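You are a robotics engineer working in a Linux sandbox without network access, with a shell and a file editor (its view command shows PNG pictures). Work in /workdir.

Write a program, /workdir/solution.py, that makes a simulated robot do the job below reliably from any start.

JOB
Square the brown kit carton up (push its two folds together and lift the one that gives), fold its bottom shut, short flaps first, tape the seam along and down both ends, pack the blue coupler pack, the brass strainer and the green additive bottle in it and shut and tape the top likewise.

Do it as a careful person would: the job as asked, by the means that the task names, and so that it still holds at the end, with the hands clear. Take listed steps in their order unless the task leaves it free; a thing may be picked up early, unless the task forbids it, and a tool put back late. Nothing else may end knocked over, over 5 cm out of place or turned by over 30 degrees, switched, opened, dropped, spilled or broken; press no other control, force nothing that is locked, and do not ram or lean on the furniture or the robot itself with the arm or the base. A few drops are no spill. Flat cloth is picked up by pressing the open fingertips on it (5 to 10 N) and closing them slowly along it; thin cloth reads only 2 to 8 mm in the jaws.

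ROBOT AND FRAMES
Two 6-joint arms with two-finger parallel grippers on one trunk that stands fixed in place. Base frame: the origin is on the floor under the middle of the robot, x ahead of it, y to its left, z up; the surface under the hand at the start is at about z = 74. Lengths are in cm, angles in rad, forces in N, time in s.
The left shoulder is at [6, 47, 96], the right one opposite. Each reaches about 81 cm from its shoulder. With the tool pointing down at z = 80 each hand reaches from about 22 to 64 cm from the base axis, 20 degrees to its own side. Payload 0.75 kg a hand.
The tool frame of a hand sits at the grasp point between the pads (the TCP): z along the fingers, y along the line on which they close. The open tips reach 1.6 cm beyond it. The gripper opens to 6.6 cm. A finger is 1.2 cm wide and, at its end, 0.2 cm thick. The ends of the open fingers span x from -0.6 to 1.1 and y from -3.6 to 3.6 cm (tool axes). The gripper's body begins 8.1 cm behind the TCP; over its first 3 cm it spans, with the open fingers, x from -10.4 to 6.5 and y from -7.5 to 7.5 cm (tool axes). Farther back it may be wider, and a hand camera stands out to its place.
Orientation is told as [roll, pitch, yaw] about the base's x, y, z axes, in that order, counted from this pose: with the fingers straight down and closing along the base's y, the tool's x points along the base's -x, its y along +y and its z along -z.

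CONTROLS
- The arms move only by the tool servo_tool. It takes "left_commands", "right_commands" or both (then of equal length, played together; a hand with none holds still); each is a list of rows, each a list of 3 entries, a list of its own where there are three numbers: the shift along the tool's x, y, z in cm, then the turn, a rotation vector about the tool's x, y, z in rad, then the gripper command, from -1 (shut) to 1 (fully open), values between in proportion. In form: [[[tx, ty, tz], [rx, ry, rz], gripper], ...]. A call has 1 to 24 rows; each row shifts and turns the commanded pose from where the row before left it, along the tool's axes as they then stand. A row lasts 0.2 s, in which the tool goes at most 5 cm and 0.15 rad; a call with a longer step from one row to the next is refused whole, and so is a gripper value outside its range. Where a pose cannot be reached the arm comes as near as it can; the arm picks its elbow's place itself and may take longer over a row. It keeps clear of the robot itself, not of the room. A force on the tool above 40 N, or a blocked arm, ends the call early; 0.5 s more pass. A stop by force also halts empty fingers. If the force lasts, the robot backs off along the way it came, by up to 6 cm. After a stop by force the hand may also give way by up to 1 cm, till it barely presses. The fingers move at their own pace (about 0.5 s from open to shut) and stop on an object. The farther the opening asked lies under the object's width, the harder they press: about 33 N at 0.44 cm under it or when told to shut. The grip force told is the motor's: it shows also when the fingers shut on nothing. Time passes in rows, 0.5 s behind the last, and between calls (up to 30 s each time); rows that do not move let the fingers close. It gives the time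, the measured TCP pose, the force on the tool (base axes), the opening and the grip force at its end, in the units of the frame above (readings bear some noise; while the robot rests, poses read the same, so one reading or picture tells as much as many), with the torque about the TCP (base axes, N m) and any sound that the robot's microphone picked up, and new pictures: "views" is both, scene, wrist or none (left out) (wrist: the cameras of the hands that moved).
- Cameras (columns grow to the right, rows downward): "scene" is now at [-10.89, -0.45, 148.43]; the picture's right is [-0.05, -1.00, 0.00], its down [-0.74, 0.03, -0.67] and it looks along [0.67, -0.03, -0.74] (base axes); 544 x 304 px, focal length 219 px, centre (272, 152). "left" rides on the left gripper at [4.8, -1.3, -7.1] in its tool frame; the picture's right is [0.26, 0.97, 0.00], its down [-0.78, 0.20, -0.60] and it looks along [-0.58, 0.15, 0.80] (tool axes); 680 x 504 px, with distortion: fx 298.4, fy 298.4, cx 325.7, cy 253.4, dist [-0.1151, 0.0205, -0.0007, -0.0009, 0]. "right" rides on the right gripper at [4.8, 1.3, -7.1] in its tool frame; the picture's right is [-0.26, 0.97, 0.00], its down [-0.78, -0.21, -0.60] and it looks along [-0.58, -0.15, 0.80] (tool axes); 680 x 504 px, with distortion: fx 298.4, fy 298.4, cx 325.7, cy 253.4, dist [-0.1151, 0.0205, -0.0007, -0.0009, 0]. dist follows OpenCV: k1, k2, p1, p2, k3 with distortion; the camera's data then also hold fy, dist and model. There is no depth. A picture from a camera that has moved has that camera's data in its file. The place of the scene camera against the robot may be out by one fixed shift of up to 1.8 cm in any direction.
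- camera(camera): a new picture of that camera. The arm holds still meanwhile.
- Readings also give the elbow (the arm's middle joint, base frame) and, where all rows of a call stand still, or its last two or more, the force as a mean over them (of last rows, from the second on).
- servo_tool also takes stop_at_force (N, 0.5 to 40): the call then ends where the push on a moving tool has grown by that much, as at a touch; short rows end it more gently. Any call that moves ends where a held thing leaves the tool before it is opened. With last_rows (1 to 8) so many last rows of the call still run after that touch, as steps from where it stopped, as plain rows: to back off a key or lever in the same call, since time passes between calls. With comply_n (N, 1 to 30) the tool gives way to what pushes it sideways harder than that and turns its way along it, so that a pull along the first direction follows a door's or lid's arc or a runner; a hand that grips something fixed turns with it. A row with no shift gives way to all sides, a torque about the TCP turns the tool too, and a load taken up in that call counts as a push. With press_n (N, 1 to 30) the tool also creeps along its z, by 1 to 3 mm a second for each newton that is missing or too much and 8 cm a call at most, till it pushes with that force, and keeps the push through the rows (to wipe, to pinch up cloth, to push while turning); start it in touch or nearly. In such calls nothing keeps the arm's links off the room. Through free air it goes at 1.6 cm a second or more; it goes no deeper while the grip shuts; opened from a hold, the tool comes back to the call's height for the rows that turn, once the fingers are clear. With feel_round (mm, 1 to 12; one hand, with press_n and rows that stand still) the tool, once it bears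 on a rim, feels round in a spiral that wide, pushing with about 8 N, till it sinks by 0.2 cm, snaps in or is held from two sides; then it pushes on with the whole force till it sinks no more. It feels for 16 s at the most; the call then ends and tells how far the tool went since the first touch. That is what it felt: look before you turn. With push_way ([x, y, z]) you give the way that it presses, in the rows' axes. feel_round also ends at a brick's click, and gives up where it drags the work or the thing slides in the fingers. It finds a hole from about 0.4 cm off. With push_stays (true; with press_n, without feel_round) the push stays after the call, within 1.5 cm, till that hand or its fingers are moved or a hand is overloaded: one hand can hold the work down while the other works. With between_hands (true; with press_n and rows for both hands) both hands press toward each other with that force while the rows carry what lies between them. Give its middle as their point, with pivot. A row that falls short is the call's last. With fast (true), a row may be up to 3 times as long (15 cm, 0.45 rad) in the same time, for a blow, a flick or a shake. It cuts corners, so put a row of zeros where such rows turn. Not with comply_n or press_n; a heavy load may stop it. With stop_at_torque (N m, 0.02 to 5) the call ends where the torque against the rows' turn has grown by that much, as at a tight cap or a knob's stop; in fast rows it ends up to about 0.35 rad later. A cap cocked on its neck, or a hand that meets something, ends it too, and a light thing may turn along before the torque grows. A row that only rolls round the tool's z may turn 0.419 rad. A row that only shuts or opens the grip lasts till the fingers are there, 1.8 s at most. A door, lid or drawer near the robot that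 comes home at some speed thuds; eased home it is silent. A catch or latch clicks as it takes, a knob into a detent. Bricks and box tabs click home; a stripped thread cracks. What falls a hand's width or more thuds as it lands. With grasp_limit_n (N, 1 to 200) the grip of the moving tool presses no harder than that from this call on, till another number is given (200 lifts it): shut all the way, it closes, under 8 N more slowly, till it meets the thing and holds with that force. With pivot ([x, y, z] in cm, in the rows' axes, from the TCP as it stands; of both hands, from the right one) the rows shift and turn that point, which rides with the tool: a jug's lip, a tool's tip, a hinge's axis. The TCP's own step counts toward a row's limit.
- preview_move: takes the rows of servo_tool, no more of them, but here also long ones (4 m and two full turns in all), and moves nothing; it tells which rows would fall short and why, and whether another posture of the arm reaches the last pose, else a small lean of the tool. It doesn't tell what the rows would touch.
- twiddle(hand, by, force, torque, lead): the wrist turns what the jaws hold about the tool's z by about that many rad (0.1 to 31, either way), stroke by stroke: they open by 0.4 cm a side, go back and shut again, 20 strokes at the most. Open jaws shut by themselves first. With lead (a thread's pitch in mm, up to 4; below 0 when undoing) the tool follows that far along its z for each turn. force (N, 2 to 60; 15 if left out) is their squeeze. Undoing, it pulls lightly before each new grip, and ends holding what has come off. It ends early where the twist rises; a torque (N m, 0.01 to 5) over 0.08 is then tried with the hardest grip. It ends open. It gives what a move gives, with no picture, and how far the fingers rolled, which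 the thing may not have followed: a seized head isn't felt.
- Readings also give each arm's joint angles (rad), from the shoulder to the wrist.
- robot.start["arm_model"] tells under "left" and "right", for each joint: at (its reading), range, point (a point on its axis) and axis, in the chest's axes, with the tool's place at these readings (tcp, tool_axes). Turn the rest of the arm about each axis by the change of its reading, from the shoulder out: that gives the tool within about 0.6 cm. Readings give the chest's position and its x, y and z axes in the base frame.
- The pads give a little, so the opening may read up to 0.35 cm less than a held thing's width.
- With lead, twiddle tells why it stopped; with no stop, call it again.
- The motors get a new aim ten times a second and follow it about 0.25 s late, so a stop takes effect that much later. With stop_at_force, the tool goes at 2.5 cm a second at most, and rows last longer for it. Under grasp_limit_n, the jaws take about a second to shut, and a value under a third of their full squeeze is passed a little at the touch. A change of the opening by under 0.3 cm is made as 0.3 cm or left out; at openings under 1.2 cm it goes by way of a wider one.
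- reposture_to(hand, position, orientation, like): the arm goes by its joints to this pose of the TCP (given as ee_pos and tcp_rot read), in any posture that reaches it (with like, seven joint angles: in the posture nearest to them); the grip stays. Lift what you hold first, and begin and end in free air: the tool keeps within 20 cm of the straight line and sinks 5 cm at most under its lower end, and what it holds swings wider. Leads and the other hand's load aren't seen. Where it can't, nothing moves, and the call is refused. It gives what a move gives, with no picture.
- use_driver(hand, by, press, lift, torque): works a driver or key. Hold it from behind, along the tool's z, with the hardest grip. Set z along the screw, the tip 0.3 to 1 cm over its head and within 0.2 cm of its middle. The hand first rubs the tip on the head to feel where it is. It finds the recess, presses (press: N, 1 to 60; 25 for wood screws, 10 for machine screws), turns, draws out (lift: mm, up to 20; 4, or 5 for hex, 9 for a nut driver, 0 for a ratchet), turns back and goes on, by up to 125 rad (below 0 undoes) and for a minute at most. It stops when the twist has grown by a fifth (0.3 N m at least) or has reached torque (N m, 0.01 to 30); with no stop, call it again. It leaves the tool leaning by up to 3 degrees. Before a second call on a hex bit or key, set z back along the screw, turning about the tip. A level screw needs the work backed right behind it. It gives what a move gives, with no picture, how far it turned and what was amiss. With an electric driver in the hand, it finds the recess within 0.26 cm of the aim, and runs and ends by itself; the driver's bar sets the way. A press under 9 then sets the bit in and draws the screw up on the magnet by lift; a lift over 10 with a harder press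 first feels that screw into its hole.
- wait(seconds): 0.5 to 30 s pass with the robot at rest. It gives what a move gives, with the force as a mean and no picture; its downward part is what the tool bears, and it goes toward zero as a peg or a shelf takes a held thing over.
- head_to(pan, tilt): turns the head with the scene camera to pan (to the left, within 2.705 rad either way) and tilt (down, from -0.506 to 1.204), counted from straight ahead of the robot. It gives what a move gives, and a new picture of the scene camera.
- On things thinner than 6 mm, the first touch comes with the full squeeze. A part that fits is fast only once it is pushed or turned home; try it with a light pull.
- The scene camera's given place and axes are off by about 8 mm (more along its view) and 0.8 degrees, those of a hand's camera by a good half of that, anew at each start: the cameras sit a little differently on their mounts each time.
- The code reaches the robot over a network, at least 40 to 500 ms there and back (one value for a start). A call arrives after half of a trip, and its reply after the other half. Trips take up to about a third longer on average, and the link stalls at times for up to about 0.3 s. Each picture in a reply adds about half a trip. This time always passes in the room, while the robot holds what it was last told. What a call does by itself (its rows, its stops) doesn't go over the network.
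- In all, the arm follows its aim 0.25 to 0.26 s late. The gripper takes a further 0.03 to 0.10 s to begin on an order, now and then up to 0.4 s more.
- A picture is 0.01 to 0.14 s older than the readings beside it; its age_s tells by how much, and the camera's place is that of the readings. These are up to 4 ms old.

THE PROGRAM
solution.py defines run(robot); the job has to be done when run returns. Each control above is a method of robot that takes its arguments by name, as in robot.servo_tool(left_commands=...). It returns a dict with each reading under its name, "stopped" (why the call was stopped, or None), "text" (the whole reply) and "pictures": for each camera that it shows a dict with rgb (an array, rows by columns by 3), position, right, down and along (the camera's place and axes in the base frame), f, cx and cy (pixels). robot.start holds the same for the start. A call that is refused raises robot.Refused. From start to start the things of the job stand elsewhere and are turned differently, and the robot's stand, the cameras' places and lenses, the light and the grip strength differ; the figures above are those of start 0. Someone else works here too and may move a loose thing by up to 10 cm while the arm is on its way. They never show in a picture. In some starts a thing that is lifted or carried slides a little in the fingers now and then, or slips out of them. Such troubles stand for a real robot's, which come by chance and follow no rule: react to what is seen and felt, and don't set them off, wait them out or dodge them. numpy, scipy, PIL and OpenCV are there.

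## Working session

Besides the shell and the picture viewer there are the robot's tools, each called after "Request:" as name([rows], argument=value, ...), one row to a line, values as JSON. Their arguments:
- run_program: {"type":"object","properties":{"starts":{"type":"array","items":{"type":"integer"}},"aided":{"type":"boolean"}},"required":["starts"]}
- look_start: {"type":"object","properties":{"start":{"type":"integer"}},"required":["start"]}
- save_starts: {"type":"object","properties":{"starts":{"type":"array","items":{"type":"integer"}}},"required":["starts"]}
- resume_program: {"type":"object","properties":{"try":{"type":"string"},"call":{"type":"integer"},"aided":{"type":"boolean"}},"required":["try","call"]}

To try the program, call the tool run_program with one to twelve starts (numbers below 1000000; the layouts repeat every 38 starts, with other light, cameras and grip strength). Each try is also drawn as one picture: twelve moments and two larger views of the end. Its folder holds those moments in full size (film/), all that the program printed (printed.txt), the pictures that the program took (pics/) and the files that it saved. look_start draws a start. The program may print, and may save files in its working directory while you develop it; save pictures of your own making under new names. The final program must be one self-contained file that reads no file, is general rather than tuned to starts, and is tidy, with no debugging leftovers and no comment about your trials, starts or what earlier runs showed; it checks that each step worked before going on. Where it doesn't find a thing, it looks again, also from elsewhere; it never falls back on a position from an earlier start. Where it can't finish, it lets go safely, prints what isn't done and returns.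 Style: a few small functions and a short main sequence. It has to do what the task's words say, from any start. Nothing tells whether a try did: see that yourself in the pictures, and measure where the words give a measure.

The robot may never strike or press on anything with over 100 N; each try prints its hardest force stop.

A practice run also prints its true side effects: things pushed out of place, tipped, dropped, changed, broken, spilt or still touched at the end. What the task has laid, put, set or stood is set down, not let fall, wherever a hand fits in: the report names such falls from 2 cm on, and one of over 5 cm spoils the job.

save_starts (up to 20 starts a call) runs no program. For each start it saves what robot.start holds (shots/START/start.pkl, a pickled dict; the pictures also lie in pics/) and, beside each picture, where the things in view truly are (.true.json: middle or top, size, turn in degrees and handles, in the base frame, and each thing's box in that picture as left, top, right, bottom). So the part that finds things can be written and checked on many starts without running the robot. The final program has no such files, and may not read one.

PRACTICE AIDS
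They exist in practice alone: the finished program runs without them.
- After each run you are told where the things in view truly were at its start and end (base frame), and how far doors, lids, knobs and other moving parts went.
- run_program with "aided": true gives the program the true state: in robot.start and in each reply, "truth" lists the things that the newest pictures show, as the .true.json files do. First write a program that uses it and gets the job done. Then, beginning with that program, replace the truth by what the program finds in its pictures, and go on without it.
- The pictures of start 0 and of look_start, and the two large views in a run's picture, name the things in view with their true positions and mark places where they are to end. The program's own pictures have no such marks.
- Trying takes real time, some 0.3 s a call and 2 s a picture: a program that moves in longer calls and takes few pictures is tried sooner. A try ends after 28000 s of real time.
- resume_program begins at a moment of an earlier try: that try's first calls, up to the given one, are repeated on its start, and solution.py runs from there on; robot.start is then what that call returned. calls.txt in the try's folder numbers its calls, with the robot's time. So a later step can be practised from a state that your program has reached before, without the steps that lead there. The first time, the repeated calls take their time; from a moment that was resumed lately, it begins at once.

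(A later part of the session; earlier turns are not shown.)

```bash
cd /workdir && ls runs/094_start280 runs/094_start287 runs/094_start288 && sed -n 795,1120p solution.py
```

```text
runs/094_start280:
calls.txt
film
film.png
pics
printed.txt
solution.py

runs/094_start287:
calls.txt
film
film.png
pics
printed.txt
solution.py

runs/094_start288:
calls.txt
film
film.png
pics
printed.txt
solution.py
            rig.cal = cal
            return
    raise Stuck('the views of the flat carton do not agree')


# ---------------------------------------------------------------- picking and placing

PLATE = (frame([0, 0, 80]), (19, 60, 5))
HEADROOM = 4.5
LOOKOUTS = [('left', (30, 28, 110), (45, 22)), ('left', (34, 10, 112), (48, 0)), ('left', (40, 16, 110), (26, 8)),
            ('right', (30, -48, 110), (44, -52))]


def search(rig, thing):
    """Frame of a thing on the table, from the scene camera or else from a hand's."""
    seen = best_sighting(rig, [rig.look('scene')], thing)
    for hand, eye, aim in LOOKOUTS:
        if not seen:
            rig.travel(views='both', **{'left': REST, 'right': REST, hand: [gaze(hand, eye, (*aim, TABLE), 0)]})
            seen = best_sighting(rig, rig.views(), thing)
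    if not seen:
        raise Stuck('the %s is not to be seen' % thing.name)
    return seen.frame


def best_sighting(rig, views, thing):
    boards = rig.shape and rig.shape(rig.carton)
    sightings = (find_thing(view, thing, boards=boards, last=rig.kit.get(thing)) for view in views)
    return min(filter(None, sightings), key=lambda s: s.misfit, default=None)


def hand_points(opening):
    """Points all over the hand, in its tool frame."""
    taper = [(z, min((1.6 - z) / 5.6, 1)) for z in np.arange(1.6, -8, -0.8)]
    half = np.vstack([block((-0.25 - 2.45 * k, 0.8 + 1.9 * k), [opening / 2 + 0.2 + 2.1 * k], [z]) for z, k in taper] + [
        block((-1.6, 1.6), np.arange(0.5, 7.6), (-8, -9.9)), block(np.arange(2.4, 6.5), [2.2], (-7.2, -9.2)),
        block(np.arange(-11, -2), [2.2], (-9.8, -13.6)), block((-2.5, 2.5), [2.5], np.arange(-21, -10))])
    return np.vstack([half, half * [1, -1, 1]])


def thing_points(thing):
    return block(*[np.linspace(-h, h, 5) for h in thing.half])


def room(points, boxes):
    """The least distance of the points from the boxes."""
    frames, halves = (np.array(v) for v in zip(*boxes))
    return (np.abs((points - frames[:, None, :3, 3]) @ frames[:, :3, :3]) - halves[:, None]).max(2).min()


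def squeeze(points, boxes):
    """A cost that grows as the points near the boxes."""
    return 3 * np.exp(-2 * room(points, boxes))


def grasps(thing, T):
    """Ways to take a thing that lies at T, the plainest first: awkwardness, tool frame and width."""
    found = []
    for point, axis, width in thing.grips:
        closing = T[:3, :3] @ axis
        if abs(closing[2]) < 0.1:
            for side, pitch, roll in itertools.product((-1, 1), np.linspace(-0.64, 0.64, 9), np.linspace(-0.24, 0.24, 5)):
                G = tool(carry(T, point), -Z, side * closing) @ frame(0, turn(X, roll) @ turn(Y, pitch)) @ frame(0.75 * Z - TIP)
                lift = max(TABLE + 0.45 - carry(G, HULL)[:, 2].min(), 0)
                if lift < 0.7:
                    found.append((0.1 * np.linalg.norm(point) + 4 * abs(roll) + 0.6 * pitch ** 2, frame(lift * Z) @ G, width))
    return sorted(found, key=lambda g: g[0])


def effort(way, points, boxes):
    """The cost of a way to the left hand, and the turn of its wrist at the start."""
    joints = np.array([(postures('left', T) or [HIGH])[0] for T in way])
    if (joints[:, 2:] < [0.55, -2, 0.2, -2.8]).any() or (joints[:, 2:] > [3, 2, 2, 2.8]).any():
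        return np.inf, 0
    return squeeze(np.vstack([carry(T, points) for T in way]), boxes), joints[0] @ [1, 0, 0, -1, 0, -1]


def plan_transfer(thing, T, spots, boxes, near):
    """The best tool frames to take a thing at T and to set it on one of the spots, and its width; or None."""
    rest = resting(thing, max(thing.rests, key=lambda R: R[2] @ T[2, :3]))
    places = [(worse + squeeze(carry(spot @ rest, thing_points(thing)), boxes), spot @ rest) for worse, spot in spots]
    best = 9, None
    for awkward, G, width in grasps(thing, T):
        taking, wrist = effort([G, G @ frame(-9 * Z)], hand_points(6.6), boxes)
        taking += awkward + 0.2 * max(carry(G, HULL)[:, 0].max() - max(58, T[0, 3] + 3), 0) * (T[1, 3] < 30)
        taking += 0.04 * np.linalg.norm((G - near)[:3, :3])
        for worse, P in places:
            if taking + worse < best[0]:
                down = P @ inv(T) @ G
                setting, turned = effort([down] + [eased('left', frame(h * Z) @ down) for h in (5, 11)],
                                         hand_points(min(width + 1.2, 6.6)), boxes)
                cost = taking + worse + setting + 0.05 * abs(turned - wrist)
                if cost < best[0] and abs(turned - wrist) < 2.6:
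                    best = cost, (G, down, width)
    return best[1]


def drag(rig, starts, shift):
    """Press the open fingertips of one or both hands on a thing and slide it over the table."""
    def over(T, height):
        return {h: eased(h, frame(height * Z) @ T @ start) for h, start in starts.items()}
    still = np.eye(4)
    rig.grip.update(dict.fromkeys(starts, 1))
    rig.travel(**{h: [over(still, 8)[h], over(still, 0)[h], over(shift, 0)[h]] for h in starts})
    rig.move(speed=10, **over(still, 0.6))
    rig.move(speed=1.5, push=dict.fromkeys(starts, -9 * Z), **over(still, 0))
    rig.move(speed=7, rest=1, **over(shift, 0))
    rig.move(speed=3, push=dict.fromkeys(starts, 0 * Z), **over(shift, 1))
    rig.move(**over(shift, 10))


def hover(rig, thing, spots, boxes):
    """Hold the left hand over a thing till its own camera sees it where the plan has it."""
    rig.grip['left'], fresh, searched = 1, False, False
    for _ in range(7):
        T = rig.kit[thing]
        plan = plan_transfer(thing, T, spots, boxes, rig.target('left'))
        if plan is None:
            toward = unit((SHOULDER['left'] - T[:3, 3]) * [1, 1, 0])
            drag(rig, {'left': tips(T[:3, 3] + (T[2, 3] - TABLE) * Z, -Z, toward)}, frame(7 * toward))
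            rig.kit[thing], fresh, searched = frame(7 * toward) @ T, False, False
            continue
        above = plan[0] @ frame(-9 * Z)
        if fresh and np.linalg.norm((above - rig.target('left'))[:3] * [5, 5, 5, 1]) < 3:
            return plan
        rig.travel(views='wrist', left=rig.solve('left', above, postures('left', above)[0]))
        fresh = best_sighting(rig, rig.views(), thing)
        if fresh:
            rig.kit[thing] = fresh.frame
        elif searched:
            return plan
        else:
            rig.travel(left=REST)
            rig.kit[thing], searched = search(rig, thing), True
    raise Stuck('the hand finds no way to the %s' % thing.name)


def way_over(start, end, points, boxes):
    """Tool frames from over the start to over the end: low, but over the boxes with room for a load that slides."""
    level = [blend(start, end, t) for t in np.linspace(0, 1, 13)]
    lifts = [max([2.5] + [h + HEADROOM for h in range(1, 22, 2) if room(carry(frame(h * Z) @ T, points), boxes) < 2])
             for T in level]
    lifts = np.maximum.accumulate(np.maximum(lifts, lifts[1:] + [0]))
    ups = [frame(h * Z) @ T for h, T in zip(lifts, level)] + [frame(h * Z) @ end for h in np.linspace(lifts[-1], 2.5, 4)]
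    return [eased('left', T, 59.3) for T in ups]


def lower(rig, stops, slack):
    """Take the left hand down through its stops, as long as nothing holds it up by more than the slack."""
    for stop in stops:
        if stop is stops[-1]:
            rig.trim('left')
        rig.move(speed=4 if stop is stops[-1] else 7, rest=1, left=stop)
        if rig.lag('left')[2] > slack:
            raise Stuck('the hand meets something on its way down')


def transfer(rig, thing, spots, boxes):
    """Pick a thing up with the left hand and set it down on one of the spots, or else carry it back."""
    def held():
        return abs(rig.width('left') - width) < 0.9
    boxes = boxes + [PLATE] + [(T, other.half) for other, T in rig.kit.items() if other is not thing]
    G, down, width = hover(rig, thing, spots, boxes)
    rig.move(speed=10, rest=1, views='wrist', left=[G @ frame(-8 * Z), G @ frame(-3.5 * Z)])
    if not in_place(rig.views()[0], thing, rig.kit[thing]):
        raise Stuck('the %s has been moved' % thing.name)
    lower(rig, [G], 0.9)
    rig.jaws(force=13, left=0)
    if not held():
        rig.jaws(left=6.6)
        raise Stuck('the %s was not grasped' % thing.name)
    inside = inv(G) @ rig.kit[thing]
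    way = way_over(G, down, np.vstack([hand_points(width), carry(inside, thing_points(thing))]), boxes)
    try:
        rig.move(speed=14, left=way[:-3])
        if rig.shape and not stays(rig):
            raise Stuck('the carton has been moved')
        lower(rig, way[-3:] + [down], 1.5)
    except Stuck:
        if held():
            rig.move(speed=10, left=way_over(G, rig.target('left'), hand_points(6.6) + 4 * Z, boxes)[::-1])
            raise
    if not held():
        raise Stuck('the %s slipped out of the hand' % thing.name)
    rig.jaws(left=min(width + 1.1, 6.6))
    rig.kit[thing] = down @ inside
    rig.move(speed=10, left=way[:-5:-1] + [eased('left', frame(max(way[-4][2, 3] - down[2, 3], 8) * Z) @ down)])


# ---------------------------------------------------------------- the steps of the job

SEAM, FILL = (38.2, -5.5, -0.47), (37.5, -2, -0.37)
PACKING = {PACK: ((5.2, -1.3, 1.6), QUARTER, -0.33),
           STRAINER: ((-3.5, -3.2, 1.3), 0, 0.2),
           BOTTLE: ((-1.2, 3.0, 0.6), QUARTER, 0)}
BOTTLE_LYING = ((-3.2, 3.0, 1.2), 0, 0.2)
HINGE = {upended: 18.35, upright: 10.9}


def see(rig, *forms, bend=0.03):
    """Measure the carton anew, in its last form or the likeliest of those given; gives its frame on the table."""
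    view = rig.look('scene')
    for span in (13, 28):
        share, measures, shape = max(((*locate(view, shape, np.r_[rig.carton[:3], angles], bend, span), shape)
                                      for shape, angles in forms or [(rig.shape, rig.carton[3:])]), key=lambda fit: fit[0])
        if share > 0.6:
            break
    if share < 0.45:
        raise Stuck('the carton is not seen as it should be')
    U = on_table(*measures[:3])
    corners = np.vstack([carry(inv(U) @ T, block(*zip(-half, half))) for T, half in zip(*shape(measures))])
    rig.shape, rig.carton, rig.tall = shape, measures, (U, np.abs(corners).max(0))
    return U


def stays(rig):
    """See whether the carton is still where it was."""
    before = on_table(*rig.carton[:3])
    return np.abs(see(rig) - before).max() < 1.5


def astray(rig, place=SEAM):
    """Whether the carton stands too far from a place for the arms to work on it."""
    return (np.abs(rig.carton[:3] - place) > [2.8, 2.8, 0.17]).any()


def approach(rig, ways):
    """Take both hands to where their ways round the carton begin, till it is still seen in its place."""
    for _ in range(3):
        rig.travel(**{h: ways(h, on_table(*rig.carton[:3])) for h in SIDE})
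        if stays(rig):
            return on_table(*rig.carton[:3])
    raise Stuck('the carton does not stay in its place')


def both(stops):
    return {h: stops(h) for h in SIDE}


def work_line(rig):
    """The y at which the flat carton leaves the right hand room beside the tape gun."""
    return max(0, rig.home[1, 3] + 48)


def make_room(rig):
    """Stand the three things in a row on the left, out of the arms' way."""
    for _ in range(7):
        rig.travel(left=REST, right=REST)
        if rig.home is None:
            rig.home = search(rig, GUN)
        view, row = rig.look('scene'), work_line(rig) + 36
        rig.kit = {t: seen.frame if seen else search(rig, t) for t in KIT for seen in [best_sighting(rig, [view], t)]}
        waiting = [t for t in KIT if rig.kit[t][1, 3] < row - 3]
        if not waiting:
            return
        thing = max(waiting, key=lambda t: rig.kit[t][1, 3] - 0.3 * rig.kit[t][0, 3])
        taken = [T[0, 3] for t, T in rig.kit.items() if t not in waiting]
        spots = [(0.004 * abs(x - rig.kit[thing][0, 3]) + 0.3 * off ** 2, on_table(x, row, yaw + off + QUARTER * (thing is PACK)))
                 for x in (35, 46, 57) if all(abs(x - other) > 5.5 for other in taken)
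                 for yaw in (0, np.pi) for off in (0, -0.7, 0.7)]
        transfer(rig, thing, spots, [])
    raise Stuck('the things do not stay out of the way')


def lay_ready(rig):
    """Slide the flat carton to where both hands reach its folds; as soon as it can, the left hand helps to turn it."""
    goal = np.array([41, work_line(rig), -QUARTER])
    for _ in range(5):
        rig.travel(left=REST, right=REST)
        rig.carton = find_flat(rig.look('scene'))
        F = see(rig, (tube, [FLAT]), bend=0.01)
        if (np.abs(goal - rig.carton[:3]) < [2, 1.5, 0.1]).all():
            return
        spots = {'left': -6, 'right': 17} if np.linalg.norm(carry(F, -6 * X) - SHOULDER['left']) < 65 else {'right': 8.5}
        drag(rig, {h: F @ tips([u, 0, 0.9], -Z, -Y) for h, u in spots.items()}, on_table(*goal) @ inv(F))
    raise Stuck('the flat carton does not slide into place')


def prod(hand, F, u, z, lean):
    """A shut hand with its tips at a fold of the lying carton, leaning in by so many degrees."""
    return F @ tool([u, 0, z], [SIDE[hand] * np.tan(np.radians(lean)), 0, -1], -X) @ frame(-TIP)


def inward(U, force):
    return both(lambda h: SIDE[h] * force * U[:3, 0])


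def touch_down(rig, F, fold):
    """Lower the fingertips beside the folds till each is felt to bear on the table."""
    rig.move(speed=10, **both(lambda h: [prod(h, F, fold[h], z, 35) for z in (4, 1.2)]))
    level = dict.fromkeys(SIDE, -0.2)
    for _ in range(8):
        rig.move(speed=2, rest=2, **both(lambda h: prod(h, F, fold[h], level[h], 35)))
        free = [h for h in SIDE if rig.reply[h + '_wrist_force'][2] < 6.5]
        if not free:
            return
        level.update({h: level[h] - 0.22 for h in free})
    raise Stuck('the fingertips do not meet the table')


def break_open(rig):
    """Push the flat carton's two folds together and lift the right one; gives the frame of the wall that lies."""
    def tip(hand):
        return carry(inv(F), rig.tip(hand))
    fold = {'left': -12.2, 'right': 27.6}
    F = approach(rig, lambda h, F: [prod(h, F, fold[h], 8, 35), prod(h, F, fold[h], 0, 35)])
    touch_down(rig, F, fold)
    low, high = tip('left')[2] + 0.1, tip('right')[2] + 0.62
    rig.move(speed=2, right=prod('right', F, fold['right'], high, 35))
    rig.trim('right', within=0.1)
    u = tip('left')[0] + 0.2
    rig.move(speed=2, right=prod('right', F, u + 36.8, high, 35))
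    stop, push = prod('left', F, u, low, 35), inward(F, 24)
    rig.move(speed=0.25, left=stop, right=prod('right', F, u + 36.8, high, 35), push={**push, 'left': push['left'] - 3 * Z})
    if (tip('right') - tip('left'))[0] < 34.5:
        raise Stuck('a fingertip slid over its fold')
    rig.move(speed=1, rest=1, left=stop, right=prod('right', F, u + 36.8, high + 1.1, 35))
    return F @ frame((u + 11.3) * X)


def at_fold(hand, F, angle, radius=14.85):
    """A hand at its fold while the end walls stand at an angle in degrees; from 50 on the carton slides to the right."""
    a, slid = np.radians(angle), np.interp(angle, [50, 110], [0, 8])
    if hand == 'right':
        lean = np.interp(angle, [10, 40, 90, 130], [36, 61, 45, 25])
        return prod(hand, F, 11 + slid + radius * np.cos(a), 0.3 + radius * np.sin(a), lean)
```

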